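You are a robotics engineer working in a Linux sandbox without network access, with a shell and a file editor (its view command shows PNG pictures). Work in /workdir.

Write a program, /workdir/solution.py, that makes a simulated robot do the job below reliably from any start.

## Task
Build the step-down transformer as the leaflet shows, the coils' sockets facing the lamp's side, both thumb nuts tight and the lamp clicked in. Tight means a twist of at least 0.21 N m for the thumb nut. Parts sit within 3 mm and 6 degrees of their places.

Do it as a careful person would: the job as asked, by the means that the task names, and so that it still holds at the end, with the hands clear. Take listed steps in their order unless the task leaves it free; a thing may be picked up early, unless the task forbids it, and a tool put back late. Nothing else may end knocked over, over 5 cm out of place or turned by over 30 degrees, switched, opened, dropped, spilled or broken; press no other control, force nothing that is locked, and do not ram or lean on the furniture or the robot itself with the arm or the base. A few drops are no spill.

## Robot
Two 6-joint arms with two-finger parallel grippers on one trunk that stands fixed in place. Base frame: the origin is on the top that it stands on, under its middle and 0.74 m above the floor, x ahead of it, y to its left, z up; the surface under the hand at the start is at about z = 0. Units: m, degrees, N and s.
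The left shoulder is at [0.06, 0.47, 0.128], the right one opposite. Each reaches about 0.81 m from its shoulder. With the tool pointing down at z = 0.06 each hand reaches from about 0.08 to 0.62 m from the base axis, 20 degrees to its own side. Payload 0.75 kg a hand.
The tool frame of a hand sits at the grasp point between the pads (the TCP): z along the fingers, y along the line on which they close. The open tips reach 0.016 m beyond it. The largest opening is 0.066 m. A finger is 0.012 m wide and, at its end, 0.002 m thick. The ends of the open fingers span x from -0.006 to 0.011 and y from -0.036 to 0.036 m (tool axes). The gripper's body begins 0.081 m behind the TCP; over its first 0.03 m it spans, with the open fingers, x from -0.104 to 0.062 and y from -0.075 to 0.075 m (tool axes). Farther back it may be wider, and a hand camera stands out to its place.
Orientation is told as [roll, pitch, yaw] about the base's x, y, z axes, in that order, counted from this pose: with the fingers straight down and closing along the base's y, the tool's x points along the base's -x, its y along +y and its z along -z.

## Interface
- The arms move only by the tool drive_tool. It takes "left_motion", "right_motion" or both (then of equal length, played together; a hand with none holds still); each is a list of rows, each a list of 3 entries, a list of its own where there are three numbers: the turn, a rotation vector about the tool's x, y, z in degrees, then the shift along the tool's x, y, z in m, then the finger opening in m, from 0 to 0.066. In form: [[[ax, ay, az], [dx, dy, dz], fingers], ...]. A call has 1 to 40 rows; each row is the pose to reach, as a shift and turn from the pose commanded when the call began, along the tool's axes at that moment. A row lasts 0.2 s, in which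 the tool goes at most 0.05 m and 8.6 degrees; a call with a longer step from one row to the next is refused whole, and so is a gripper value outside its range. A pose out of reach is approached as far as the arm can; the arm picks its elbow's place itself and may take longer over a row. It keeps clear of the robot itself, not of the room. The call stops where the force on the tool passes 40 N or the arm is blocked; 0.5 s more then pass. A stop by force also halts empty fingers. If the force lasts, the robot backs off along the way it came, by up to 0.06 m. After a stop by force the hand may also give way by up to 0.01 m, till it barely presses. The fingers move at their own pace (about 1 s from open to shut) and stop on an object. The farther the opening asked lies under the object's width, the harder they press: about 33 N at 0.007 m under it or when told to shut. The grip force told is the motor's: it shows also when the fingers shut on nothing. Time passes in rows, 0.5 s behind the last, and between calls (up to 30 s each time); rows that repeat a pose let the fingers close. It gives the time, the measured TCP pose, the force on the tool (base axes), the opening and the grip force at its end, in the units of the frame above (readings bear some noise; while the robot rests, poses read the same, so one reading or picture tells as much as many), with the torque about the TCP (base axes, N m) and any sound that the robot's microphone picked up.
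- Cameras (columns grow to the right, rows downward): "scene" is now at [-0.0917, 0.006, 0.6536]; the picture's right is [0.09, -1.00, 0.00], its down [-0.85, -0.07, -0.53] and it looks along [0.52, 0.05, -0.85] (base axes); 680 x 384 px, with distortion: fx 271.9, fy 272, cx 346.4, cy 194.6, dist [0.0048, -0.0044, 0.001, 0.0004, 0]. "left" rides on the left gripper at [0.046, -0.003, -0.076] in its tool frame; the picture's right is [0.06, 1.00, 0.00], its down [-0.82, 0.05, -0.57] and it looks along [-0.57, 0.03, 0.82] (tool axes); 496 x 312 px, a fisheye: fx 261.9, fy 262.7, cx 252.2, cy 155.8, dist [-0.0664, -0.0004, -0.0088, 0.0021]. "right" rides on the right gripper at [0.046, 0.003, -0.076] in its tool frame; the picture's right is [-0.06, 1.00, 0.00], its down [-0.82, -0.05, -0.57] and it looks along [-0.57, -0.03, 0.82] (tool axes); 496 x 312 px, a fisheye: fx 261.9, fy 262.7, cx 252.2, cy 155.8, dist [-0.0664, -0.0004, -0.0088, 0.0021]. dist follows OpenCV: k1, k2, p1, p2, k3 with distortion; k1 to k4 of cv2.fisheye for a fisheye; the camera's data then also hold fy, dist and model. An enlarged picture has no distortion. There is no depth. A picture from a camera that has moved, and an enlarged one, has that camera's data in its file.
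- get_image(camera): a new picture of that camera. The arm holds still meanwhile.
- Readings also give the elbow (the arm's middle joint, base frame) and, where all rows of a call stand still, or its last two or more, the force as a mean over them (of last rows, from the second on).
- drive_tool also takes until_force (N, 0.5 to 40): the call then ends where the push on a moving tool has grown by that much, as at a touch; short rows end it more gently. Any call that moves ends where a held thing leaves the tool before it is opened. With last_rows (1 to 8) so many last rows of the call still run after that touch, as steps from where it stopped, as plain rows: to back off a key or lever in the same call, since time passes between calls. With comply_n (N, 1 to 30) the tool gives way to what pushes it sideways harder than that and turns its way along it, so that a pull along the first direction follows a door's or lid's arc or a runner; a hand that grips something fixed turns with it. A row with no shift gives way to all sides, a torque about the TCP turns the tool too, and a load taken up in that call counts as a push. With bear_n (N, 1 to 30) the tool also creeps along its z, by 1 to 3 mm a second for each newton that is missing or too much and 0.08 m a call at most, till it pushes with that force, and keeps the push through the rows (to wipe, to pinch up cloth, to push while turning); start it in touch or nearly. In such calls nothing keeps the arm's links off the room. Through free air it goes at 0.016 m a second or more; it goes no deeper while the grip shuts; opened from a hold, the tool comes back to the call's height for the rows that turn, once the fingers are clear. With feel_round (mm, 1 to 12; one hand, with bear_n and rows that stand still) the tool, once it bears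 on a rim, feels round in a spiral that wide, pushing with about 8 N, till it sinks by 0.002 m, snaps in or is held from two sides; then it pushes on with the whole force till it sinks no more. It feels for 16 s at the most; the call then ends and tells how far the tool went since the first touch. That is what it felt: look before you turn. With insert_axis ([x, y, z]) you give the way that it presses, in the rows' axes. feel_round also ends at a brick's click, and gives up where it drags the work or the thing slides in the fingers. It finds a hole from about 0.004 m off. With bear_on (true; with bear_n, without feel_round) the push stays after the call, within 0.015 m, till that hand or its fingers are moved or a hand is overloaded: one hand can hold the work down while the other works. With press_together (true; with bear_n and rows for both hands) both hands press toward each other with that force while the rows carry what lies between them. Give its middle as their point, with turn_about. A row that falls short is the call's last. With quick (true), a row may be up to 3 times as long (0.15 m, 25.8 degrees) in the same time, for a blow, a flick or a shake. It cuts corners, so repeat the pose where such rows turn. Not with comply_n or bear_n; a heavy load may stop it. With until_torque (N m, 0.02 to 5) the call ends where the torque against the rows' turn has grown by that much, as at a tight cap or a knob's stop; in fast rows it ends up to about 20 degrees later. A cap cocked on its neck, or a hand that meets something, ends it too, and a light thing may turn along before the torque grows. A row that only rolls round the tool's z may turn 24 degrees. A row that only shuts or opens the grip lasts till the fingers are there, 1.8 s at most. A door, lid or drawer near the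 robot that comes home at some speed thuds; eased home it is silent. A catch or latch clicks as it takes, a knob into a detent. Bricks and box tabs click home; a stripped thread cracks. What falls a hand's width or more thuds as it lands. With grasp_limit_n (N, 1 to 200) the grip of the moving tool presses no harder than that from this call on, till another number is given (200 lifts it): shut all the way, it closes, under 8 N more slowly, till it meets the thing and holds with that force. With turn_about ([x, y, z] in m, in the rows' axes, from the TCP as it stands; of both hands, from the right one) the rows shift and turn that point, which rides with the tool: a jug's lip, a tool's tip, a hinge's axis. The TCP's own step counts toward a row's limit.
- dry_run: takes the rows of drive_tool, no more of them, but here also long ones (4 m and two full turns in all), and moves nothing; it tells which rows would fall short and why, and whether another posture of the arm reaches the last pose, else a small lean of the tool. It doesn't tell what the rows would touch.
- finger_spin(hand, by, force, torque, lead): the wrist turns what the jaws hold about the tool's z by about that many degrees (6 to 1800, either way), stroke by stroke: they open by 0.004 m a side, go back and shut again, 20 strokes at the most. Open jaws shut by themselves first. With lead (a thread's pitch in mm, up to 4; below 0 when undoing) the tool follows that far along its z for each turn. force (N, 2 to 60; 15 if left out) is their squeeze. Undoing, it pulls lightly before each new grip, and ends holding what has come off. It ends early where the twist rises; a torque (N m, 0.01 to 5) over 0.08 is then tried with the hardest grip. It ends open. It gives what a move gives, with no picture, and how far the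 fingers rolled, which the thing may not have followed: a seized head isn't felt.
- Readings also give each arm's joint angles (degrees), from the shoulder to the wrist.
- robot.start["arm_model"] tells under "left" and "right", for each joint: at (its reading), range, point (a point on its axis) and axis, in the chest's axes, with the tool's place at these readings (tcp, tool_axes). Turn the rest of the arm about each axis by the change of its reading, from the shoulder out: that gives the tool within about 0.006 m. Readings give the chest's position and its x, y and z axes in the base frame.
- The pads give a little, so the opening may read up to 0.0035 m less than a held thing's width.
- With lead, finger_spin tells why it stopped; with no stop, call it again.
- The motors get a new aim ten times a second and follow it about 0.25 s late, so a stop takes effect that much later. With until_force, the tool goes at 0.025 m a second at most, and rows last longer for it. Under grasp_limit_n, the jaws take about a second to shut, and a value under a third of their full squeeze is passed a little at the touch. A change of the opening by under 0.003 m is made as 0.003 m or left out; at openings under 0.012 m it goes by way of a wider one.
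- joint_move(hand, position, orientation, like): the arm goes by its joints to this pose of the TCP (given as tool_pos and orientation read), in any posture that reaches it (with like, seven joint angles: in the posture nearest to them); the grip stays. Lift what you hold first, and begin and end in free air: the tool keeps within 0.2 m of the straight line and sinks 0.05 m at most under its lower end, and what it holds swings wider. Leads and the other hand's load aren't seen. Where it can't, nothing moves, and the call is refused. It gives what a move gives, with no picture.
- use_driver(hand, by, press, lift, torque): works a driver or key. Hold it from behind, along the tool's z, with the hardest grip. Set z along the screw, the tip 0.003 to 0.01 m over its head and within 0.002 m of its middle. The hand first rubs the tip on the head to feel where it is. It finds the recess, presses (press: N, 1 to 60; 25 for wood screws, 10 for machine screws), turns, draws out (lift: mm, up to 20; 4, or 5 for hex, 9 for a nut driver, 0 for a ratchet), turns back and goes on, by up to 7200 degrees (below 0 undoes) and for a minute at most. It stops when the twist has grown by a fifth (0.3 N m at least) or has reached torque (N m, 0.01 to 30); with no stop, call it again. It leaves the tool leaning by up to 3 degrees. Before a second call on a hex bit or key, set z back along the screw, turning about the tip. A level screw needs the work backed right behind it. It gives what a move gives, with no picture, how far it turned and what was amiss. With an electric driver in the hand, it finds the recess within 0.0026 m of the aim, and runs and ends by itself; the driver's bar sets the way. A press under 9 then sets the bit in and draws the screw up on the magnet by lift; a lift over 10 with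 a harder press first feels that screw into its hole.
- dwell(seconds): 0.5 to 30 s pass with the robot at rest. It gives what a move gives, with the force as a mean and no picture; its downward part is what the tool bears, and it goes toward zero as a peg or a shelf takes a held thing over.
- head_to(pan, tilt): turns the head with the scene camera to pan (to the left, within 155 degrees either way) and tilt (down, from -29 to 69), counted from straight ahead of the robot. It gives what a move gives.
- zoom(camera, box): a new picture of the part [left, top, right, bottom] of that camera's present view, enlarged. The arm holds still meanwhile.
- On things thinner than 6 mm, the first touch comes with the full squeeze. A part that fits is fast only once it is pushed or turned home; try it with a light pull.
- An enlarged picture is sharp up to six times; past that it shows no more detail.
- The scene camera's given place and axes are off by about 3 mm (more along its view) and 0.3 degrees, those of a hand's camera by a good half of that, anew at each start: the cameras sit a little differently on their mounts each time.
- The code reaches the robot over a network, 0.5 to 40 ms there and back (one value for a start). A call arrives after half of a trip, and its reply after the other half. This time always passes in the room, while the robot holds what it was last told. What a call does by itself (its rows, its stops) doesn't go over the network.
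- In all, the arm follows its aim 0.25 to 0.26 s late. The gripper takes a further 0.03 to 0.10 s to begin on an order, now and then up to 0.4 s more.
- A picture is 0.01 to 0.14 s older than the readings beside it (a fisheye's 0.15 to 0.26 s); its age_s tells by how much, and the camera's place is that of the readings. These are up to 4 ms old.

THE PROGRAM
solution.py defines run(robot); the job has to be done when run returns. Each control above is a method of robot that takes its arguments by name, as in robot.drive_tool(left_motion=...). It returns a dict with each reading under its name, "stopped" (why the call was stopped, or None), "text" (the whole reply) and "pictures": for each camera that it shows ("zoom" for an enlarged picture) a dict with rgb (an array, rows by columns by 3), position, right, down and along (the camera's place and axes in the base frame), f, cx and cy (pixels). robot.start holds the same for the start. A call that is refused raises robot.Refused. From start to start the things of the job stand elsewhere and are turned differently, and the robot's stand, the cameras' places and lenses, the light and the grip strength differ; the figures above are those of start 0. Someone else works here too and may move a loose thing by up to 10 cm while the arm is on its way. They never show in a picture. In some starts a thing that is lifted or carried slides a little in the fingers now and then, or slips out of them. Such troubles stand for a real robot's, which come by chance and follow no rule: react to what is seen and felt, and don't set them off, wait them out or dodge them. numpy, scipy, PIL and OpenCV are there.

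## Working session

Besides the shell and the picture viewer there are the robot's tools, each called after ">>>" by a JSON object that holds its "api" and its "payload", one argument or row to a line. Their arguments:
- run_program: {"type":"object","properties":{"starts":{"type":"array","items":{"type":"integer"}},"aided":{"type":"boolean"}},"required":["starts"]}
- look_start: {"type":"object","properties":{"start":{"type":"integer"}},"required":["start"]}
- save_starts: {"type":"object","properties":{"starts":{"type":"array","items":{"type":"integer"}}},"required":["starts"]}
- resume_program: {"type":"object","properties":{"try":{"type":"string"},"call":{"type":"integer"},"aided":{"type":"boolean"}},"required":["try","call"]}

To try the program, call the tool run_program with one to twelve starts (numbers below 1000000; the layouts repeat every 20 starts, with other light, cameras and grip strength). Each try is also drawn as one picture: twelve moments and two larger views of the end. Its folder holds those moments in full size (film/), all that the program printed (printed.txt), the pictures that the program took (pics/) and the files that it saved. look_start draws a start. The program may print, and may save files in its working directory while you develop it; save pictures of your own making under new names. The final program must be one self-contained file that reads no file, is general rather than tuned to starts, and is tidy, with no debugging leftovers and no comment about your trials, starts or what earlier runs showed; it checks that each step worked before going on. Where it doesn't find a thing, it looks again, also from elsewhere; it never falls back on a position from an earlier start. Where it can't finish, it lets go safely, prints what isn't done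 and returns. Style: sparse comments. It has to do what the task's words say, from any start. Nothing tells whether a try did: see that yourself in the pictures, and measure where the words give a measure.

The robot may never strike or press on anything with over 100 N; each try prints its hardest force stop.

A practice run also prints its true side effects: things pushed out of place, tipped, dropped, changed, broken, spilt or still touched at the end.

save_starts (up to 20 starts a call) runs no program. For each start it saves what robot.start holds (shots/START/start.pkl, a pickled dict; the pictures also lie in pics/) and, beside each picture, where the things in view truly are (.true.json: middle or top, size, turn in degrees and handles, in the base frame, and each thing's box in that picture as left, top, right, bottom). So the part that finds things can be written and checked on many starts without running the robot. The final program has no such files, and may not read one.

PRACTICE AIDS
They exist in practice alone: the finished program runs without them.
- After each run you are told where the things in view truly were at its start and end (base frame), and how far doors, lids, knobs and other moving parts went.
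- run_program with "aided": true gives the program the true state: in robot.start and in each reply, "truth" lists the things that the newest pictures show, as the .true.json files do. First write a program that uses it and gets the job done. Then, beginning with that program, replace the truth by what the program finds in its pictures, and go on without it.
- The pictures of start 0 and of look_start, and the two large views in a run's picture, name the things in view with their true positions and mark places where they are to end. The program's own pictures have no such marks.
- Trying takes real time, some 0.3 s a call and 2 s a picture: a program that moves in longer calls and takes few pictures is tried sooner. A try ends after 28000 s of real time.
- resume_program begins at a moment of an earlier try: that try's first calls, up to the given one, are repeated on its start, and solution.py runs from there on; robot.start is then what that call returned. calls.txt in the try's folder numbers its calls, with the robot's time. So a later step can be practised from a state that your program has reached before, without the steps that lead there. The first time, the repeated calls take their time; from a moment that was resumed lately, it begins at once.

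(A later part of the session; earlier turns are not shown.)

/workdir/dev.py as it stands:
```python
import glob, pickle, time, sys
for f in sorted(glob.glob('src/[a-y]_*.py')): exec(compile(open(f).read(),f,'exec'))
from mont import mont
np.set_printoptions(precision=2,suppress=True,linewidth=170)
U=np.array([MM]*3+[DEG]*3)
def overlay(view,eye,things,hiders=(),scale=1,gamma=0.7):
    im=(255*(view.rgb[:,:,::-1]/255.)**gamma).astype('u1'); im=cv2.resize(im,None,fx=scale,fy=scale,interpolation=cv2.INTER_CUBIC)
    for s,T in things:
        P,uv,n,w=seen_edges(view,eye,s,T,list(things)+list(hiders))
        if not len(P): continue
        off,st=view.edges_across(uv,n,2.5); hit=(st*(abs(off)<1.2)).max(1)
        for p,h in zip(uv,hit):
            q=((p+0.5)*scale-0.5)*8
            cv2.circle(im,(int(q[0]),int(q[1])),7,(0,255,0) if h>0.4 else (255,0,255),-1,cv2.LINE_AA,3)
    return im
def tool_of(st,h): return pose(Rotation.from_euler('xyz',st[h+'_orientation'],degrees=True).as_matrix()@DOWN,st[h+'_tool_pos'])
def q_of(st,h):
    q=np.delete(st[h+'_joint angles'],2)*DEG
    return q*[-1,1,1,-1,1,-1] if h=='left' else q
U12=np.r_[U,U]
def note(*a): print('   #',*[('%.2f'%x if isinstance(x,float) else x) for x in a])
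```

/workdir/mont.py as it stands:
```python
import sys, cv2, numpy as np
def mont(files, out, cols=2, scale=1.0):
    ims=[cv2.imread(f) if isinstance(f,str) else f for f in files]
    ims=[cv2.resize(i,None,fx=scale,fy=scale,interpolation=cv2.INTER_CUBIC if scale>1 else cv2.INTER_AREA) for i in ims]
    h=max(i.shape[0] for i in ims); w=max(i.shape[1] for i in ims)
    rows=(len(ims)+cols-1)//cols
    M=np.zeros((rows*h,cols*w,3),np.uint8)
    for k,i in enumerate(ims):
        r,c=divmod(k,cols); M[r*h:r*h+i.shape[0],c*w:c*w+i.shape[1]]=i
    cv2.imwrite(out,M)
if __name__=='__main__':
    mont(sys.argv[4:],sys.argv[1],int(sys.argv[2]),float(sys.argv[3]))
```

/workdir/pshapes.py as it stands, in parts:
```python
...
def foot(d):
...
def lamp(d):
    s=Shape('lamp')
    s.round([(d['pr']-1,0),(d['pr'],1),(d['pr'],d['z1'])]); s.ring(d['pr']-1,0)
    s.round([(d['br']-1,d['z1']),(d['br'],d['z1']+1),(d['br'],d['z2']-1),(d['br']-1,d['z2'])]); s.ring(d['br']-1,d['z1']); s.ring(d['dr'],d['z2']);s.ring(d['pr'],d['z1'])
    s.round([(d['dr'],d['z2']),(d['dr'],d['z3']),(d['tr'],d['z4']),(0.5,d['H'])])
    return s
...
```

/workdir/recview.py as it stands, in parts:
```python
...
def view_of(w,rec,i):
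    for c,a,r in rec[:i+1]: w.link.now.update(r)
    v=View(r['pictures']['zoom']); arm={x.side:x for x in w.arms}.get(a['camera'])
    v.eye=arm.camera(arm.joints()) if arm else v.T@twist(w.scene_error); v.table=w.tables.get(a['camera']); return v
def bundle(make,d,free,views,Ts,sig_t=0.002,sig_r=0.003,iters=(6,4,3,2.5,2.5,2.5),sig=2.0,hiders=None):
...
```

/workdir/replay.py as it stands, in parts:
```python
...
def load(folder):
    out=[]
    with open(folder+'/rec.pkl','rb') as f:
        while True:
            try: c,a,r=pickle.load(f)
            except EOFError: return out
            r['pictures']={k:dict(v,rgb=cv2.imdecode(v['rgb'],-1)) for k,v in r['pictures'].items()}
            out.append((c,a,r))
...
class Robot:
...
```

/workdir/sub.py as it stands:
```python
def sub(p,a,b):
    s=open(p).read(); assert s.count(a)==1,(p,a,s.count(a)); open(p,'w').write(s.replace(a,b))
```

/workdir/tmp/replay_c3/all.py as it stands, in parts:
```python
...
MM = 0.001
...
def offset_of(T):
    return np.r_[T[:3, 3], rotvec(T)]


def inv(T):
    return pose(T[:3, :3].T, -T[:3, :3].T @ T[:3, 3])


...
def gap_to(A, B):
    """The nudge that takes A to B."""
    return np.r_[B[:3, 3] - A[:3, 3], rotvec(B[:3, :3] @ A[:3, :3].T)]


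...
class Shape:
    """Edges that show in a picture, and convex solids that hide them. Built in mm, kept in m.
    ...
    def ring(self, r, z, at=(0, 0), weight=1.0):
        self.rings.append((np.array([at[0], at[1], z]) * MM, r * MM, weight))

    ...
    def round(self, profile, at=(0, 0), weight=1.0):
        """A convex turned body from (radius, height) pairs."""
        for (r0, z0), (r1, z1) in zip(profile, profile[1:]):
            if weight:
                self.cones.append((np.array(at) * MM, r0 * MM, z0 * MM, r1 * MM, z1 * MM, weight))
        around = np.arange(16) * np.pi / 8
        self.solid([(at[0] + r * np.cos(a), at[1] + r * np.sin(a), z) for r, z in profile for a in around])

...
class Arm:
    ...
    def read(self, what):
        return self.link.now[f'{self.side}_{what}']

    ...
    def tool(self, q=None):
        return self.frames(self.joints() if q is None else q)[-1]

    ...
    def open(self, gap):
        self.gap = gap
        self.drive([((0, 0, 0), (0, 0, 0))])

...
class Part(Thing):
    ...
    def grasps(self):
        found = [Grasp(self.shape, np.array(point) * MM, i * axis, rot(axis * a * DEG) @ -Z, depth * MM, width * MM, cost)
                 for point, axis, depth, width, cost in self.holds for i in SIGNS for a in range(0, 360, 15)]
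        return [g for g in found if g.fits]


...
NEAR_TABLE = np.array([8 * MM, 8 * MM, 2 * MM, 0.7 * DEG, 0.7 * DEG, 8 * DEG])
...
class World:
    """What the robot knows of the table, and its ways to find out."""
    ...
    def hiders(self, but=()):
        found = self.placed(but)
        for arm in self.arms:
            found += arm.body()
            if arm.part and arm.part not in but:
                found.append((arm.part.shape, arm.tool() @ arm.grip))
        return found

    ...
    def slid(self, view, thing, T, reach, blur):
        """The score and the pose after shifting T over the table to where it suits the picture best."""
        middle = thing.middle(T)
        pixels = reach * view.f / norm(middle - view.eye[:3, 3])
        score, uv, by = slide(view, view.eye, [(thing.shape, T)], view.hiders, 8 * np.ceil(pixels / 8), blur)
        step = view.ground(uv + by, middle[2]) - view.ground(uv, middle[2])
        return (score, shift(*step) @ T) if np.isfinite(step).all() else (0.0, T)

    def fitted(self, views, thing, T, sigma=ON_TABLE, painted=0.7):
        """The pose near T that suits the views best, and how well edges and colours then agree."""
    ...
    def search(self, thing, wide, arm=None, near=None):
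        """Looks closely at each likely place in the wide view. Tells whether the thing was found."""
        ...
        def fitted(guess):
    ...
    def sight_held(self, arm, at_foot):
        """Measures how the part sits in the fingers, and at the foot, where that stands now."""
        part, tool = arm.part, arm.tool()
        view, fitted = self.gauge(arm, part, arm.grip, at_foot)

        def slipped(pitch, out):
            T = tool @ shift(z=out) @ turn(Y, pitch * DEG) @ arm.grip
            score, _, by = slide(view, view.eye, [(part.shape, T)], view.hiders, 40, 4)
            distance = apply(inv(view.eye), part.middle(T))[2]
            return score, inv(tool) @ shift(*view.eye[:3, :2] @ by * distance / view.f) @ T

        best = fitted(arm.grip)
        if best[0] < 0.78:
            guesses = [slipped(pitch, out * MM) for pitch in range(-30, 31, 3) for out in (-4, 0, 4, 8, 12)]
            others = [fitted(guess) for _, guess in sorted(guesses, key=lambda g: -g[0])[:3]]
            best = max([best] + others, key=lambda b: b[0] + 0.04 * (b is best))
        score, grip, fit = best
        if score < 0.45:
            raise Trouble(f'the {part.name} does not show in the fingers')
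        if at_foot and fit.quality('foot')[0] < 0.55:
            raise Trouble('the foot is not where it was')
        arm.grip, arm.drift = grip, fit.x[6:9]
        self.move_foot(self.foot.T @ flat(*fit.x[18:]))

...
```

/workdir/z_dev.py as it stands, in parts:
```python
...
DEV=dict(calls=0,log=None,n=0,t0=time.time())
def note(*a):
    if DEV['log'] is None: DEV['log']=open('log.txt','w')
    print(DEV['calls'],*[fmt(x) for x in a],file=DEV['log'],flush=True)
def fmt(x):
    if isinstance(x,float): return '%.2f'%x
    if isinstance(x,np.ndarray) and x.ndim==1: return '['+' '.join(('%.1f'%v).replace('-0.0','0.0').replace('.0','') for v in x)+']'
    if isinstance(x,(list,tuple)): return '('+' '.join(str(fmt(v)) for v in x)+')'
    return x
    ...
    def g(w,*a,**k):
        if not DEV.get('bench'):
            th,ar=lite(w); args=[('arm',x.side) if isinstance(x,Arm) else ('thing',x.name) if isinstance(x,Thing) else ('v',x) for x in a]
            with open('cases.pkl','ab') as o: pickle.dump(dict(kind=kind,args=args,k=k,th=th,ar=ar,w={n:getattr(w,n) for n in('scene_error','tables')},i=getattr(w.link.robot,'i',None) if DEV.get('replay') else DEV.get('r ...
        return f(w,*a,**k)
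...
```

```bash
cd /workdir && cat > bench.py <<'E'
"""./py bench.py tag kinds name-regex folders... : reruns single vision steps of recorded tries; log in tmp/bench_tag"""
import sys,os,re,glob,pickle,shutil
from replay import load,Robot
tag,kinds,rx=sys.argv[1:4]; folders=[os.path.abspath(f) for f in sys.argv[4:]]
src=''.join(open(f).read() for f in sorted(glob.glob('src/[a-y]_*.py'))+['z_dev.py'])
out='tmp/bench_'+tag; shutil.rmtree(out,ignore_errors=True); os.makedirs(out); os.chdir(out); open('all.py','w').write(src)
exec(compile(src,'all.py','exec')); DEV.update(replay=True,bench=True)
if os.environ.get('SNAP')!='1': snap=lambda *a,**k:None
def cases(folder):
    with open(folder+'/cases.pkl','rb') as f:
        while True:
            try: yield pickle.load(f)
            except EOFError: return
for folder in folders:
    rec=load(folder); robot=Robot(rec); w=World(robot)
    for c in cases(folder):
        if c['kind'] not in kinds.split(','): continue
        for n,d in c['th'].items(): vars(w.things[n]).update(d)
        for a,d in zip(w.arms,c['ar']): vars(a).update(d); a.part=w.things.get(d['part']); g=d['grasp']; a.grasp=g and w.things[g[0]].grasps[g[1]]
        vars(w).update(c['w']); robot.i=c['i']; DEV['calls']=c['calls']
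        for ctl,a,r in rec[:c['i']]:
            w.link.now.update(r)
            if ctl=='get_image': w.lenses['scene']=r['pictures']['scene']
        args=[w.arms[v=='right'] if k=='arm' else w.things[v] if k=='thing' else v for k,v in c['args']]
        name=([a.name for a in args if isinstance(a,Thing)]+[a.part.name for a in args if isinstance(a,Arm) and a.part]+[''])[0]
        if not re.search(rx,'%s %s %d'%(folder[-10:],name,c['calls'])): continue
        t=time.time(); note('CASE',folder[-10:],c['kind'],name)
        if c['kind']=='sight_held': before=args[0].grip; foot=w.foot.T
        if c['kind']=='sight_part': before=args[1].T
        try: r=getattr(w,c['kind'])(*args,**c['k'])
        except Trouble as e: print(folder[-10:],c['calls'],c['kind'],name,'TROUBLE',e); continue
        res={'sight_part':lambda:(r[0],gap_to(before,r[1])/U),'sight_seated':lambda:(r[0],gap_to(args[2],r[1])/U,'drift',args[0].drift/MM),
             'sight_held':lambda:(DEV.get('score'),offset_of(args[0].grip@inv(before))/U,'drift',args[0].drift/MM,args[1])}.get(c['kind'],lambda:(r,))()
        print(folder[-10:],c['calls'],c['kind'][6:],name,*[fmt(x) for x in res],'%.1fs'%(time.time()-t),flush=True)
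E
python3 - <<'E'
from sub import sub
sub('src/g_eyes.py','''        score, grip, fit = best
''','''        score, grip, fit = best
        DEV['score'] = score  #D
''')
E
echo "DEV={}" >> dev.py
time (FINEST=0.001 ./py bench.py a sight_part,sight_seated . runs/024* > tmp/ba.txt & FINEST=0.33 ./py bench.py b sight_part,sight_seated . runs/024* > tmp/bb.txt; wait); paste <(cut -c5-75 tmp/ba.txt | sed 's/ drift.*//; s/ [0-9.]*s$//' | awk '{printf "%-75s\n",$0}') <(sed 's/ drift.*//; s/ [0-9.]*s$//' tmp/bb.txt | sed 's/^.* \([01]\.[0-9][0-9] \[\)/\1/') | sort -k3,4 -s
```

```text
start0 126 part blue coil 0.93 [-0.7 0 0.2 0 0.1 0.1]                      	0.93 [-0.8 0 0.1 0 0.1 0.1]
start1 126 part blue coil 0.90 [-0.3 -1.5 0 0 0.1 0.1]                     	0.90 [-0.3 -1.5 0 0 0.1 0.1]
start2 121 part blue coil 0.91 [0.4 -0.5 -0.4 -0.1 -0.1 0]                 	0.87 [0.4 -0.5 -0.5 -0.1 -0.1 -0.1]
start4 146 part blue coil 0.79 [1.8 1.7 0.7 0.7 -0.8 -0.1]                 	0.92 [1.2 1.1 1 0 -0.2 -0.2]
start6 130 part blue coil 0.91 [-0.3 0 -0.3 0 0.1 0]                       	0.86 [-0.3 0 -0.3 0 0.1 0]
start0 187 part clamp bar 0.82 [1.9 -1.2 -1.8 0.1 0.2 0]                   	0.83 [1.8 -1.2 -1.7 0 0.1 0]
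start1 189 part clamp bar 0.87 [0.1 0.7 -1.7 0 0 0.2]                      	0.86 [0.1 0.8 -1.5 0 0 0.2]
start2 176 part clamp bar 0.04 [-3.9 -9.1 0 0 0 -4.6]                      	0.04 [-3.9 -9.1 0 0 0 -4.6]
start2 184 part clamp bar 0.85 [-1.7 -1.2 -1.2 0.2 0 -0.3]                 	0.85 [-1.7 -1.2 -1.2 0.2 0 -0.3]
start4 199 part clamp bar 0.84 [1.5 1.2 -0.7 -0.1 0.1 0]                   	0.85 [1.1 0.9 -0.6 -0.1 0.1 0]
start6 203 part clamp bar 0.91 [0 -0.6 -1.4 -0.3 0 -0.1]                   	0.90 [0 -0.6 -1.3 -0.2 0 -0.1]
start0 63 part core 0.74 [-0.3 0.7 -1.3 0 0 0.1]                           	0.74 [-0.3 0.7 -1.3 0 0 0.1]
start1 66 part core 0.75 [0.4 0.9 -2.7 0 0 -0.1]                           	0.75 [0.4 0.9 -2.7 0 0 -0.1]
start2 59 part core 0.60 [1 0.1 0.6 0.2 0.3 0.1]                           	0.60 [1 0.1 0.6 0.2 0.3 0.1]
start3 67 part core 0.87 [0.4 0.4 -1 0.1 -0.1 0]                           	0.87 [0.4 0.4 -1 0.1 -0.1 0]
start4 61 part core 0.70 [1 0.9 -1.1 0.2 -0.3 0.1]                         	0.70 [1 0.9 -1.1 0.2 -0.3 0.1]
start6 67 part core 0.79 [-0.6 -0.1 -1.1 0 0.3 0.1]                        	0.79 [-0.6 -0.1 -1.1 0 0.3 0.1]
start0 218 part first thumb nut 0.76 [-0.3 -1.3 -0.3 0 0.1 -2]             	0.74 [-0.3 -1.2 -0.3 0.1 0 -4]
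start1 218 part first thumb nut 0.79 [-0.2 0.2 -3.3 0.3 -0.2 -4]           	0.75 [0 0.4 -2.2 0.1 -0.1 -4]
start2 214 part first thumb nut 0.75 [-0.2 -0.2 -2.1 0 -0.2 4]             	0.75 [-0.1 -0.2 -1.7 0 -0.1 -2]
start2 236 part first thumb nut 0.75 [-2 -1.9 -0.9 -0.3 0.1 0]             	0.67 [-1.9 -1.8 -0.7 -0.1 -0.1 0]
start4 228 part first thumb nut 0.69 [2 0.3 -0.8 -0.1 0 4]                 	0.70 [1.9 0.2 -0.6 0 0.1 0]
start4 249 part first thumb nut 0.73 [0.1 -0.5 -1.4 0 0 2]                 	0.69 [0.1 -0.4 -1.3 0.1 0 4]
start6 232 part first thumb nut 0.73 [0.6 0.5 -1.3 0 0.1 -4]               	0.67 [0.5 0.4 -1.1 0 0 4]
start6 254 part first thumb nut 0.79 [0.3 -0.3 -1.3 0.1 0.1 4]             	0.72 [0.3 -0.2 -1.1 0 0.1 4]
start0 392 part lamp 0.79 [0.3 -1 -0.4 -0.1 0 -0.3]                        	0.76 [0.3 -1 -0.4 0 0 -0.4]
start1 395 part lamp 0.88 [-0.2 -1.1 -0.9 0.2 0.1 -0.2]                    	0.88 [-0.1 -1.1 -0.8 0.1 0 -0.2]
start2 402 part lamp 0.82 [0 -0.3 -1.4 0.1 0 0.2]                          	0.79 [-0.2 -0.2 -1 0.2 0 -0.1]
start4 391 part lamp 0.82 [2.4 -0.6 -0.6 0 0.1 -0.3]                       	0.84 [2.4 -0.6 -0.6 0 0 -0.3]
start6 427 part lamp 0.48 [0.3 -0.3 -0.3 0 0 0.2]                          	0.57 [0.4 -0.2 -0.3 0 0 0.2]
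start6 436 part lamp 0.48 [0.4 -0.4 -0.2 0 0 0.3]                          	0.55 [0.3 -0.4 -0.3 -0.1 0.1 0.2]
start6 445 part lamp 0.47 [0.4 -0.5 -0.3 0 0 0.3]                          	0.58 [0.3 -0.6 -0.5 -0.1 0.1 0]
start6 454 part lamp 0.48 [0.3 -0.5 -0.1 0 0 0.2]                          	0.57 [0.3 -0.6 -0.2 0 0.1 0.2]
start0 96 part red coil 0.85 [0.1 0 -0.2 0 0.1 0.1]                        	0.83 [0.1 0 -0.2 0 0.1 0.1]
start1 96 part red coil 0.90 [0 0 0 0 -0.1 0.1]                            	0.88 [0 0 0 0 -0.1 0.1]
start2 91 part red coil 0.89 [-0.9 2.1 -1.6 0.1 0.1 0]                     	0.89 [-0.9 2.1 -1.6 0.1 0.1 0]
start3 101 part red coil 0.93 [-0.3 -0.1 -0.8 0.1 -0.1 0]                  	0.87 [-0.3 -0.1 -0.8 0.1 -0.1 0]
start4 94 part red coil 0.91 [1.1 0.6 0.7 -0.1 -0.1 0]                     	0.92 [1.1 0.6 0.7 0 -0.1 0]
start4 119 part red coil 0.85 [0.8 -2.3 -1 -0.3 -0.2 0]                    	0.84 [0.8 -2.3 -1.1 -0.3 -0.2 0]
start6 98 part red coil 0.91 [-0.2 -0.3 0.2 0 0 0.1]                       	0.91 [-0.2 -0.3 0.2 0 0 0.1]
start0 312 part second thumb nut 0.79 [-0.2 0.1 -1.6 -0.1 0 -4]            	0.71 [-0.2 0 -1.4 -0.1 0 -4]
start1 298 part second thumb nut 0.76 [0.1 0 -1.5 -0.1 0.1 4]              	0.73 [0.1 -0.1 -1.3 -0.1 0 4]
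start1 321 part second thumb nut 0.78 [0.2 0 -2.6 0.3 -0.1 2]              	0.75 [0.2 0.1 -2 0.1 0 0]
start2 325 part second thumb nut 0.77 [-0.1 0.5 -1.4 -0.1 -0.1 0]          	0.69 [-0.1 0.4 -1.2 -0.1 0 0]
start4 321 part second thumb nut 0.70 [2.9 2.2 0.5 0 -0.1 -4]              	0.65 [2.9 2.2 0.3 0 0 -4]
start6 328 part second thumb nut 0.77 [0.3 0.1 -1.1 0.2 0 4]               	0.71 [0.2 0.1 -0.8 0.1 0 -4]
start6 350 part second thumb nut 0.75 [-0.2 -0.3 -1.4 0 -0.1 2]            	0.73 [-0.1 -0.2 -1.1 0 -0.1 2]
start0 157 part yoke 0.78 [-0.8 -0.1 -0.7 0 0 0.7]                         	0.78 [-0.8 -0.1 -0.7 0 0 0.7]
start1 159 part yoke 0.68 [0.3 0.1 -1.6 0.2 -0.1 0.2]                      	0.77 [0.1 0 -1.8 0.1 -0.1 0.5]
start2 148 part yoke 0.84 [0.2 0.9 -0.3 0.4 0.2 -0.1]                      	0.73 [0.2 0.8 -0.4 0.2 0.1 0]
start4 172 part yoke 0.79 [4.5 -0.9 -0.2 0.4 0 -0.4]                       	0.62 [4.4 -0.9 -0.5 0.1 0 -0.5]
start6 162 part yoke 0.03 [-17.1 3.6 0 0 0 -0.8]                           	0.00 [-1.4 4.7 0 0 0 0]
start6 174 part yoke 0.83 [0.3 -0.5 -0.8 0 0 0.1]                          	0.81 [0.2 -0.6 -0.7 -0.1 -0.1 0.1]
start0 146 seated blue coil 0.76 [-0.3 0.7 -0.4 0 1.8 -0.1]                	0.76 [-0.3 0.7 -0.4 0 1.8 -0.1]
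start1 147 seated blue coil 0.80 [0.8 -1.1 -0.2 -0.1 0.5 -0.1]             	0.80 [0.8 -1.1 -0.2 -0.1 0.5 -0.1]
start2 139 seated blue coil 0.74 [-0.6 -0.4 -0.2 0 1.2 -0.2]               	0.74 [-0.6 -0.4 -0.2 0 1.2 -0.2]
start4 164 seated blue coil 0.75 [-0.7 0.3 -0.2 0 1.5 0.3]                 	0.75 [-0.7 0.3 -0.2 0 1.5 0.3]
start6 150 seated blue coil 0.73 [-1 -0.2 0 -0.2 1.6 0]                    	0.73 [-1 -0.2 0 -0.2 1.6 0]
start0 208 seated clamp bar 0.89 [-0.2 -0.3 -0.7 -1.3 -0.3 0.1]            	0.89 [-0.2 -0.3 -0.7 -1.3 -0.3 0.1]
start1 208 seated clamp bar 0.85 [-0.3 -1 1 -1.3 -0.1 0.1]                 	0.85 [-0.3 -1 1 -1.3 -0.1 0.1]
start2 204 seated clamp bar 0.91 [-1.1 -0.6 -0.3 -0.3 -0.1 -0.1]           	0.91 [-1.1 -0.6 -0.3 -0.3 -0.1 -0.1]
start4 219 seated clamp bar 0.86 [0 0.3 0.4 0 0.3 0.2]                     	0.86 [0 0.3 0.4 0 0.3 0.2]
start6 222 seated clamp bar 0.89 [1.1 -0.6 0 0.3 0.1 -0.1]                 	0.89 [1.1 -0.6 0 0.3 0.1 -0.1]
start0 84 seated core 0.87 [0.5 0.2 -0.9 0.1 -0.1 0.1]                     	0.87 [0.5 0.2 -0.9 0.1 -0.1 0.1]
start1 85 seated core 0.88 [0.1 0 -1 0.2 0 -0.2]                           	0.88 [0.1 0 -1 0.2 0 -0.2]
start2 81 seated core 0.89 [-0.4 0.5 -0.8 0.2 0 -0.1]                      	0.89 [-0.4 0.5 -0.8 0.2 0 -0.1]
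start3 88 seated core 0.89 [0 0.3 -0.7 0.1 0 -0.3]                         	0.89 [0 0.3 -0.7 0.1 0 -0.3]
start4 82 seated core 0.80 [0.3 0.7 -0.8 0.4 -0.1 0.1]                     	0.80 [0.3 0.7 -0.8 0.4 -0.1 0.1]
start6 85 seated core 0.90 [-0.6 -0.2 -0.8 0 0.1 0]                        	0.90 [-0.6 -0.2 -0.8 0 0.1 0]
start0 304 seated first thumb nut 0.68 [-0.2 1.1 -0.9 -0.7 0 0.2]          	0.67 [-0.2 1.1 -0.7 -0.6 0.1 0.2]
start1 290 seated first thumb nut 0.62 [0 1 -0.6 -0.6 -0.1 -0.3]           	0.63 [0 0.9 -0.4 -0.6 -0.3 -0.2]
start2 317 seated first thumb nut 0.69 [-0.3 1.1 -1.3 -0.9 0.8 -0.1] dr    	0.74 [-0.4 0.9 -1 -0.9 0.9 -0.1]
start4 313 seated first thumb nut 0.65 [-0.2 0.4 -1 -0.6 0.3 0.1]          	0.68 [-0.2 0.3 -0.8 -0.8 0.2 0.1]
start6 319 seated first thumb nut 0.67 [-0.1 1.1 -0.4 -0.5 0.3 0.2] dri    	0.71 [-0.2 0.9 0 -0.8 0.3 0.1]
start0 454 seated lamp 0.69 [-0.5 -2.5 -0.3 -2 0.4 -0.1]                   	0.74 [-0.2 2.4 0.2 1.7 0 -0.2]
start1 442 seated lamp 0.90 [-0.1 0.4 0.2 0.5 0.1 -0.4]                    	0.87 [0 0.3 0.4 0.4 0 -0.3]
start2 454 seated lamp 0.78 [0 0.4 0.1 0.8 0 -0.6]                         	0.77 [0 0.3 0.3 0.9 0 -0.5]
start4 442 seated lamp 0.37 [0.7 0 -0.5 -0.3 -0.3 0.3]                     	0.40 [0.5 0.4 -0.6 -0.1 -0.3 0.3]
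start0 116 seated red coil 0.82 [1.2 0.7 -0.2 -0.1 -1.7 0]                 	0.82 [1.2 0.7 -0.2 -0.1 -1.7 0]
start1 116 seated red coil 0.77 [1 0.1 -0.6 -0.1 -1.7 -0.1]                	0.77 [1 0.1 -0.6 -0.1 -1.7 -0.1]
start2 111 seated red coil 0.88 [0.5 0.8 -0.3 0 -1.6 0.1]                  	0.88 [0.5 0.8 -0.3 0 -1.6 0.1]
start4 138 seated red coil 0.86 [0.2 -0.5 -0.3 -0.1 -1.3 0.3]              	0.86 [0.2 -0.5 -0.3 -0.1 -1.3 0.3]
start6 118 seated red coil 0.67 [0.2 -0.7 -0.8 0.1 -0.6 0.1]               	0.67 [0.2 -0.7 -0.8 0.1 -0.6 0.1]
start0 382 seated second thumb nut 0.72 [0.2 0.2 -0.6 -0.1 -0.7 0.2] dr    	0.73 [0.2 0 -0.3 0 -0.3 0.2]
start1 387 seated second thumb nut 0.68 [-0.1 1.2 -0.7 -0.5 0.2 0.2] dr    	0.71 [-0.1 1.2 -0.3 -0.5 0.2 0.3]
start2 393 seated second thumb nut 0.74 [0.6 0.5 -0.1 -0.9 -1.3 0.4] dr    	0.73 [0.6 0.4 0 -0.9 -1.2 0.4]
start4 383 seated second thumb nut 0.75 [0.3 -0.7 0 -0.8 -1.3 0.2] drif    	0.75 [0.1 -0.8 0 -1 -0.3 0.2]
start6 417 seated second thumb nut 0.61 [0.3 0.2 0.6 0.8 -0.8 0]           	0.61 [0.1 0.1 0.6 0.2 -0.2 0]
start0 176 seated yoke 0.57 [0.6 -0.2 1.6 0.2 -0.1 -0.1]                   	0.54 [0.5 -0.1 1.6 0.2 -0.1 -0.1]
start1 178 seated yoke 0.76 [0.2 -0.4 -0.4 -0.4 0 0.4]                     	0.82 [-0.1 -0.2 0 0.3 0.3 0.4]
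start2 167 seated yoke 0.76 [-1.2 0 -0.6 -0.2 -0.1 -0.3]                   	0.79 [-1.2 0 -0.6 -0.2 -0.1 -0.3]
start4 191 seated yoke 0.52 [-0.4 -1.3 1.1 -0.7 0.1 -0.1]                  	0.75 [-0.3 0.6 -0.6 0.4 -0.3 -0.1]
start6 193 seated yoke 0.84 [-0.8 -0.2 -1 0 1.1 0.8]                       	0.87 [-0.8 -0.1 -1.1 0.1 1.2 0.8]
real	0m28.852s
user	0m51.128s
sys	0m0.630s
```

```bash
cd /workdir && SNAP=1 FINEST=0.001 ./py bench.py a sight_part,sight_seated "start6 lamp 427|start4 lamp 442|start0 lamp 454|start0 yoke 176|start2 core 59|start4 yoke 191" runs/024*; ls tmp/bench_a; python3 mont.py tmp/m.png 4 0.9 tmp/bench_a/s*.jpg
```

```text
024_start0 176 seated yoke 0.57 [0.6 -0.2 1.6 0.2 -0.1 -0.1] drift [-0.3 -0.4 0] 0.5s
024_start0 454 seated lamp 0.69 [-0.5 -2.5 -0.3 -2 0.4 -0.1] drift [0.6 0.4 -0.9] 0.6s
024_start2 59 part core 0.60 [1 0.1 0.6 0.2 0.3 0.1] 0.2s
024_start4 191 seated yoke 0.52 [-0.4 -1.3 1.1 -0.7 0.1 -0.1] drift [-0.9 -0.2 -1.3] 0.4s
024_start4 442 seated lamp 0.37 [0.7 0 -0.5 -0.3 -0.3 0.3] drift [-0.6 -0.2 0.5] 0.5s
024_start6 427 part lamp 0.48 [0.3 -0.3 -0.3 0 0 0.2] 0.2s
all.py
log.txt
s001_178_held_yoke.jpg
s002_178_held_yoke.jpg
s003_456_held_lamp.jpg
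s004_456_held_lamp.jpg
s005_60_core.jpg
s006_193_held_yoke.jpg
s007_193_held_yoke.jpg
s008_444_held_lamp.jpg
s009_444_held_lamp.jpg
s010_428_lamp.jpg
```

View /workdir/tmp/m.png

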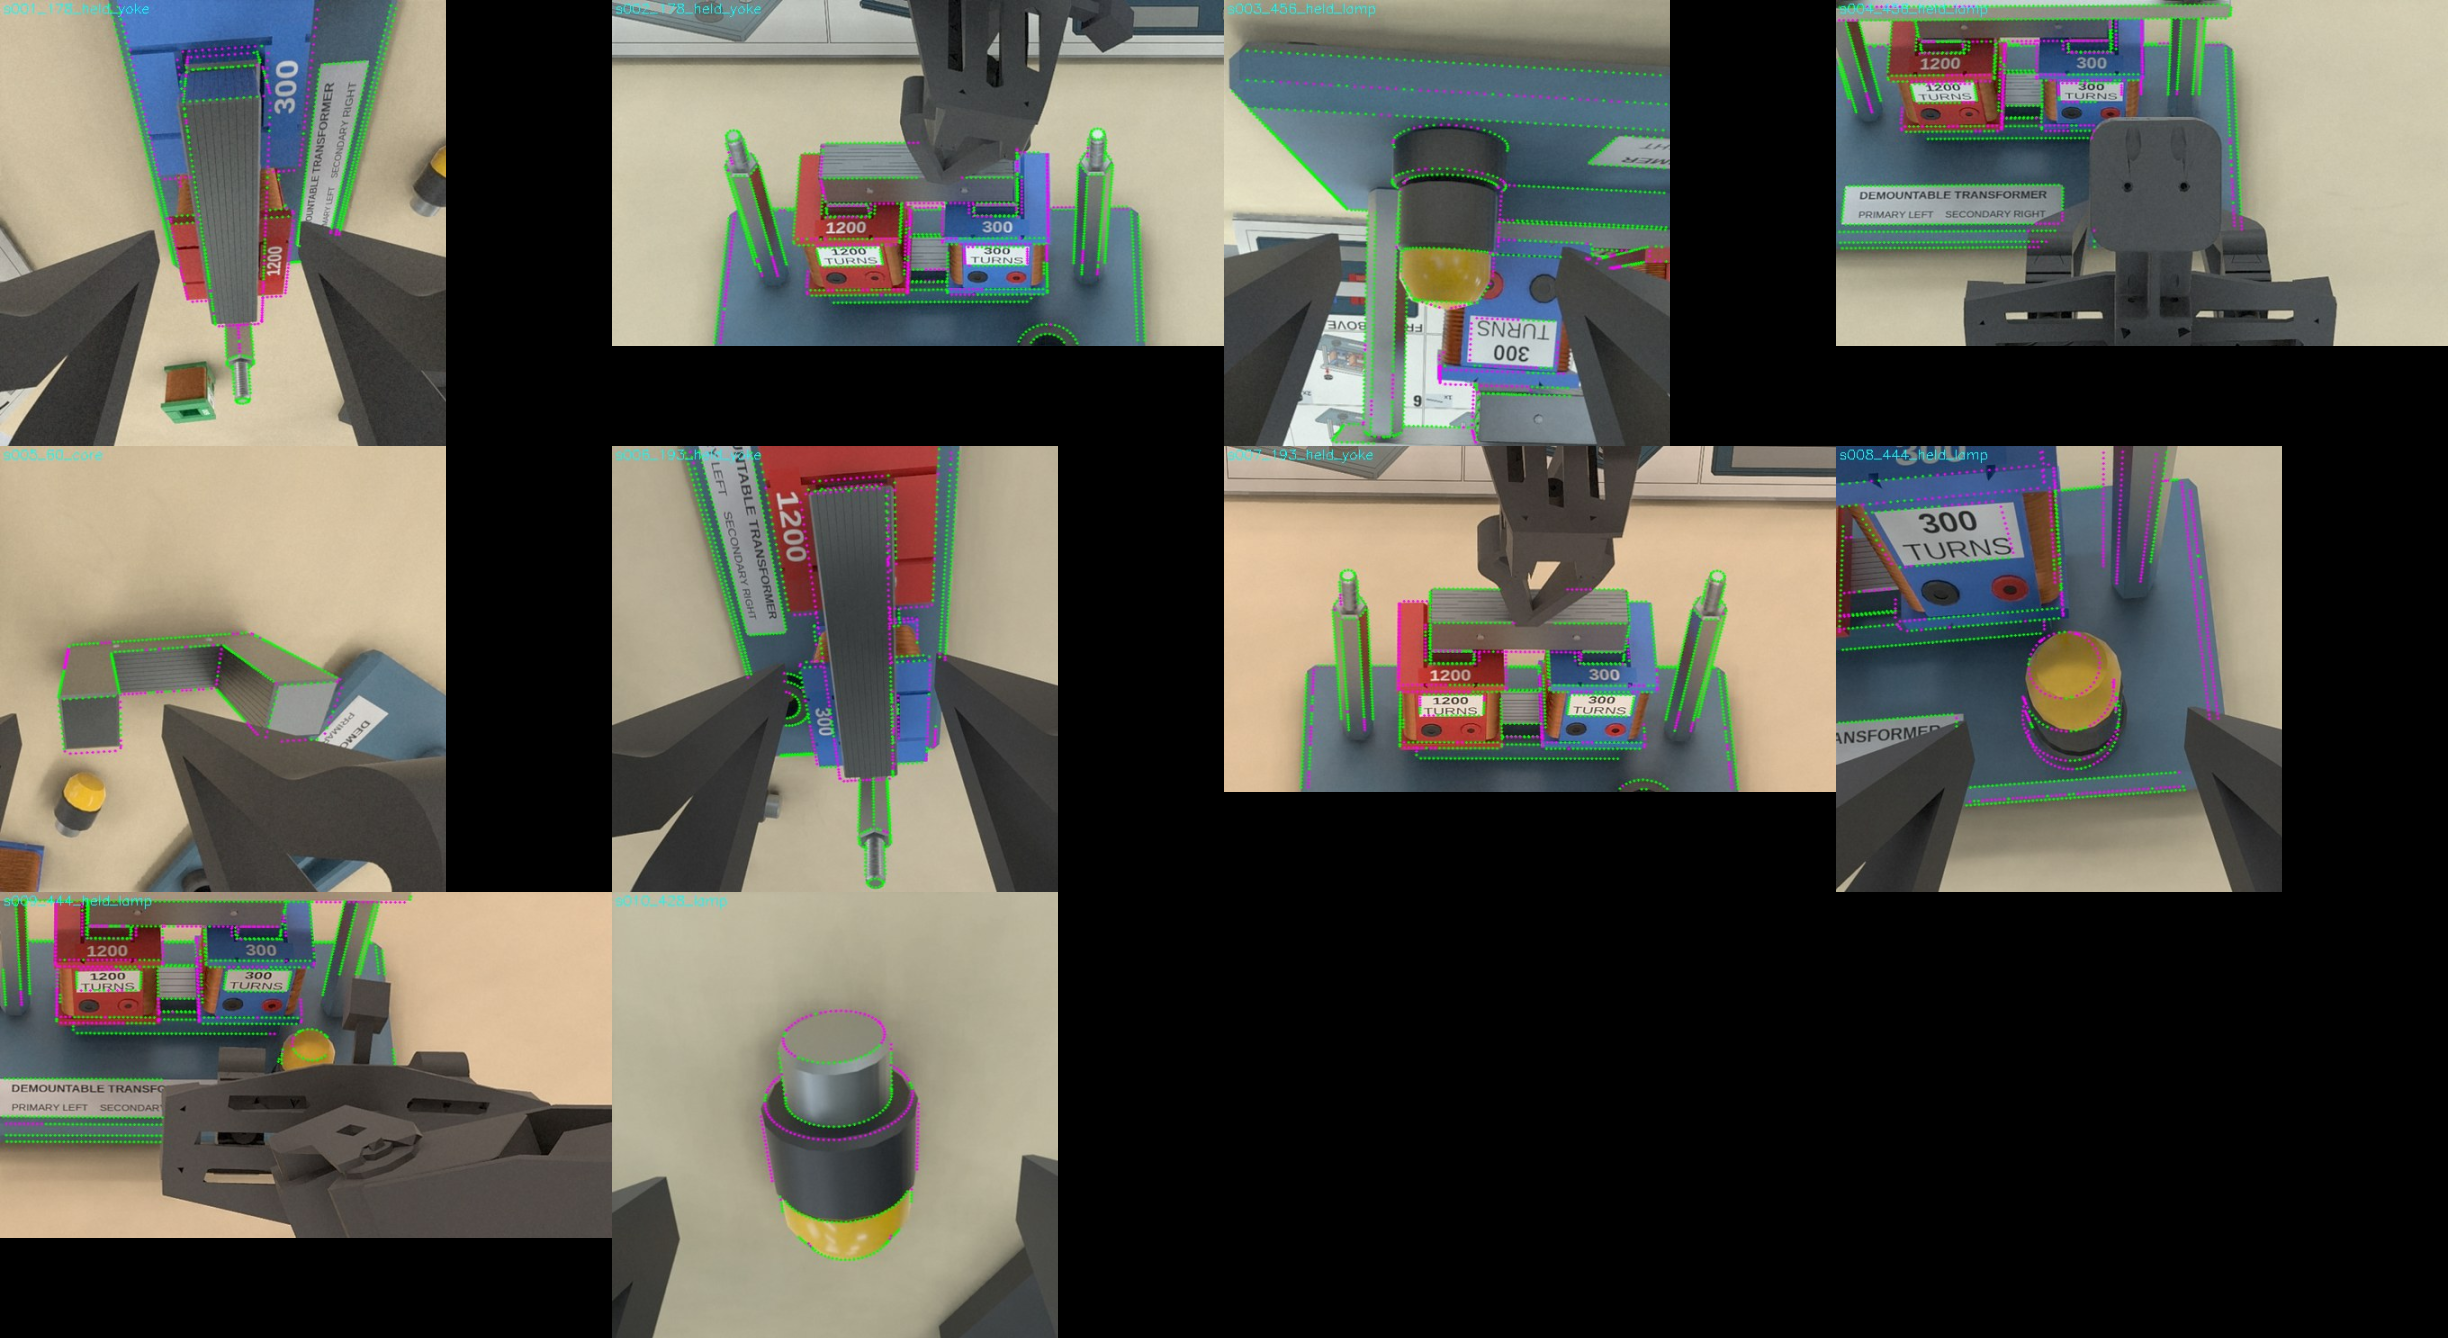

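```bash
cd /workdir && python3 - <<'E'
from replay import load
import cv2, numpy as np
ims=[]
for f,i in (('024_start6',428),('024_start1',396),('024_start4',392)):
    rec=load('runs/'+f); c,a,r=rec[i]; im=r['pictures']['zoom']['rgb'][:,:,::-1]
    ims.append(cv2.resize((255*(im/255.)**0.55).astype('u1')[60:420,90:410],None,fx=2,fy=2,interpolation=cv2.INTER_CUBIC))
cv2.imwrite('tmp/m.png',np.hstack(ims))
E
```

```text
(no output)
```

View /workdir/tmp/m.png

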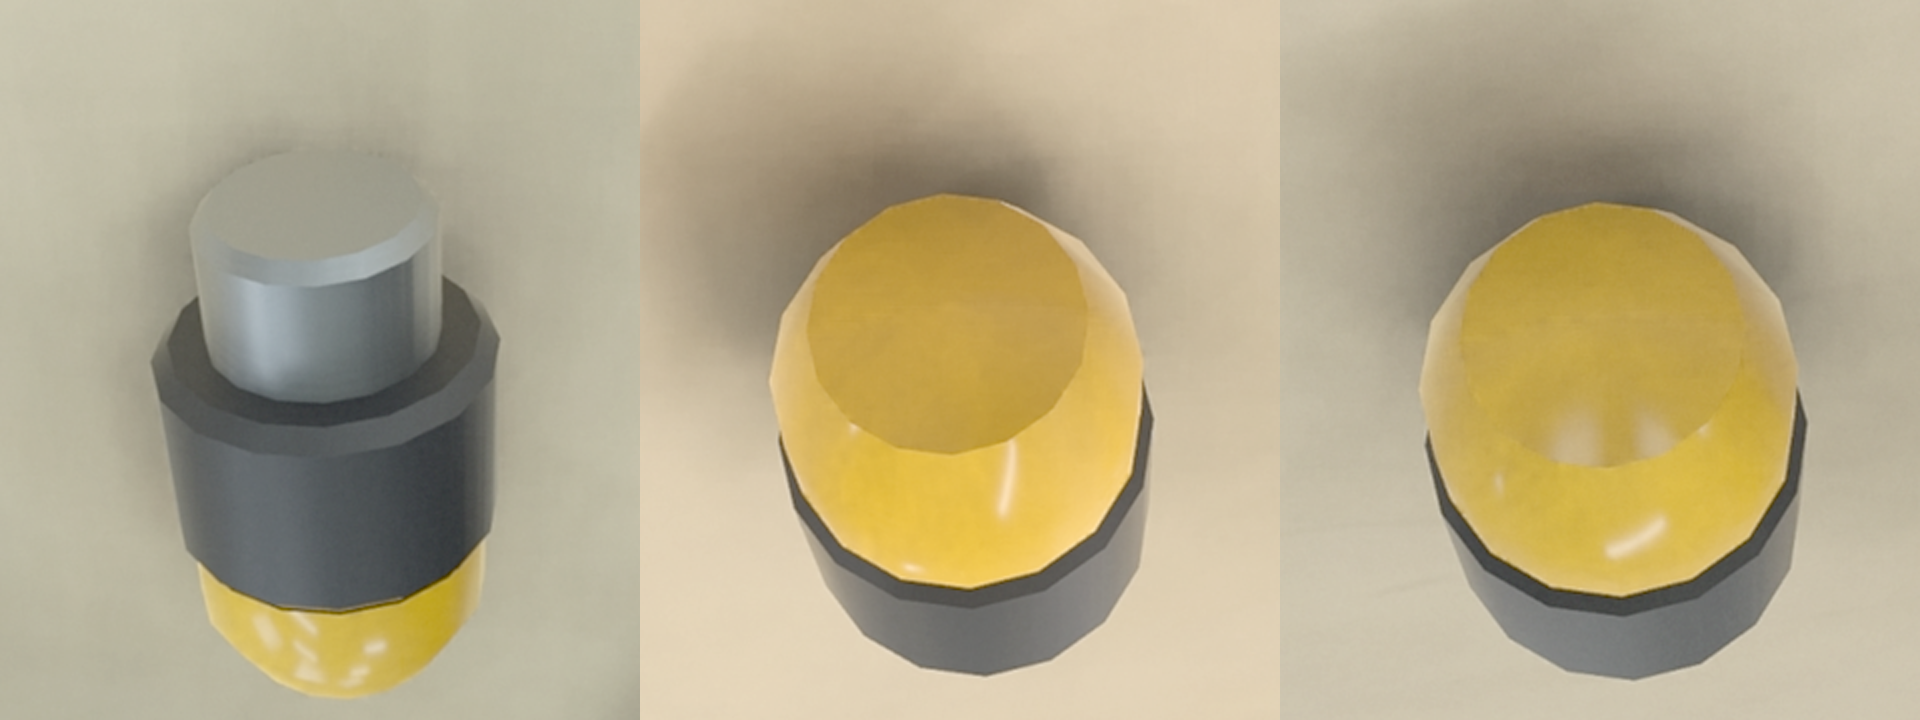

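```bash
cd /workdir && cat > m15.py <<'E'
from recview import *
import pickle
def cases(folder):
    with open(folder+'/cases.pkl','rb') as f:
        while True:
            try: yield pickle.load(f)
            except EOFError: return
def snap(*a,**k): pass
import dev; dev.snap=snap; dev.truth=lambda n:0; dev.note=lambda *a:0
from replay import Robot
views=[];Ts=[]
for folder in sorted(glob.glob('runs/024*')):
    rec=load(folder); robot=Robot(rec); w=World(robot)
    for c in cases(folder):
        if c['kind'] not in('sight_part','sight_held'): continue
        for n,d in c['th'].items(): vars(w.things[n]).update(d)
        for a,d in zip(w.arms,c['ar']): vars(a).update(d); a.part=w.things.get(d['part'])
        vars(w).update(c['w']); arm=w.arms[c['args'][0][1]=='right']; lamp=w.things['lamp']
        if not(c['kind']=='sight_part' and c['args'][1][1]=='lamp' or arm.part is lamp): continue
        v=view_of(w,rec,c['i']); v.hiders=w.hiders([lamp]); v.table=w.tables[arm.side]
        T=arm.tool()@arm.grip if arm.part else lamp.T
        if not arm.part: T=w.slid(v,lamp,T,0.01,4)[1]
        s,T=w.fitted([v],lamp,T,NEAR_TABLE,0.0); print(folder,c['calls'],c['kind'],round(s,2))
        if c['calls'] not in(436,445,454): views.append(v); Ts.append(T)
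def make(d):
    s=Shape('lamp')
    s.round([(d['rp0'],0),(d['rp'],d['zp']),(d['rp'],d['z1'])])
    s.round([(d['rb0'],d['z1']),(d['rb'],d['zb']),(d['rb'],28)])
    s.round([(d['rd'],28),(d['rd'],d['zd']),(d['rt'],d['zt'])])
    for r,z in((d['rp0'],0),(d['rp'],d['zp']),(d['rp'],d['z1']),(d['rb0'],d['z1']),(d['rb'],d['zb']),(d['rb'],28),(d['rd'],28),(d['rt'],d['zt'])): s.ring(r,z)
    s.ring(d['rd'],d['zd'],weight=.3)
    return s
d=dict(rp0=7.6,rp=8.9,zp=1.4,z1=10.6,rb0=11.9,rb=13.35,zb=12.1,rd=12.4,zd=35.5,rt=8,zt=42.5)
for it in range(2): d,Ts=bundle(make,d,list(d),views,Ts,sig_t=.001,sig_r=.01)
ims=[overlay(v,v.eye,[(make(d),T)],v.hiders) for v,T in zip(views,Ts)]
for i,im in enumerate(ims): cv2.imwrite('tmp/l%02d.png'%i,im)
E
rm -f tmp/l??.png; FINEST=0.001 ./py m15.py && python3 mont.py tmp/m.png 5 0.75 tmp/l??.png
```

```text
runs/024_start0 392 sight_part 0.79
runs/024_start0 398 sight_held 0.82
runs/024_start0 401 sight_held 0.82
runs/024_start0 404 sight_held 0.82
runs/024_start0 413 sight_held 0.8
runs/024_start0 421 sight_held 0.79
runs/024_start0 430 sight_held 0.79
runs/024_start0 438 sight_held 0.78
runs/024_start1 395 sight_part 0.88
runs/024_start1 402 sight_held 0.86
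runs/024_start1 406 sight_held 0.86
runs/024_start1 409 sight_held 0.87
runs/024_start1 418 sight_held 0.87
runs/024_start1 427 sight_held 0.85
runs/024_start2 402 sight_part 0.82
runs/024_start2 408 sight_held 0.79
runs/024_start2 411 sight_held 0.82
runs/024_start2 414 sight_held 0.82
runs/024_start2 423 sight_held 0.62
runs/024_start2 431 sight_held 0.83
runs/024_start2 439 sight_held 0.77
runs/024_start4 391 sight_part 0.82
runs/024_start4 396 sight_held 0.31
runs/024_start4 399 sight_held 0.84
runs/024_start4 402 sight_held 0.82
runs/024_start4 409 sight_held 0.55
runs/024_start4 416 sight_held 0.76
runs/024_start4 423 sight_held 0.47
runs/024_start4 430 sight_held 0.45
runs/024_start6 427 sight_part 0.48
runs/024_start6 436 sight_part 0.48
runs/024_start6 445 sight_part 0.47
runs/024_start6 454 sight_part 0.48
rp0=7.96(0.06) rp=8.99(0.02) zp=1.08(0.03) z1=10.48(0.03) rb0=11.86(0.04) rb=13.33(0.02) zb=11.94(0.02) rd=12.34(0.02) zd=35.11(0.05) rt=8.81(0.02) zt=41.17(0.03)
rp0=7.91(0.06) rp=8.98(0.02) zp=1.10(0.03) z1=10.49(0.03) rb0=11.84(0.04) rb=13.28(0.02) zb=11.95(0.02) rd=12.29(0.02) zd=35.13(0.05) rt=8.78(0.02) zt=41.15(0.03)
```

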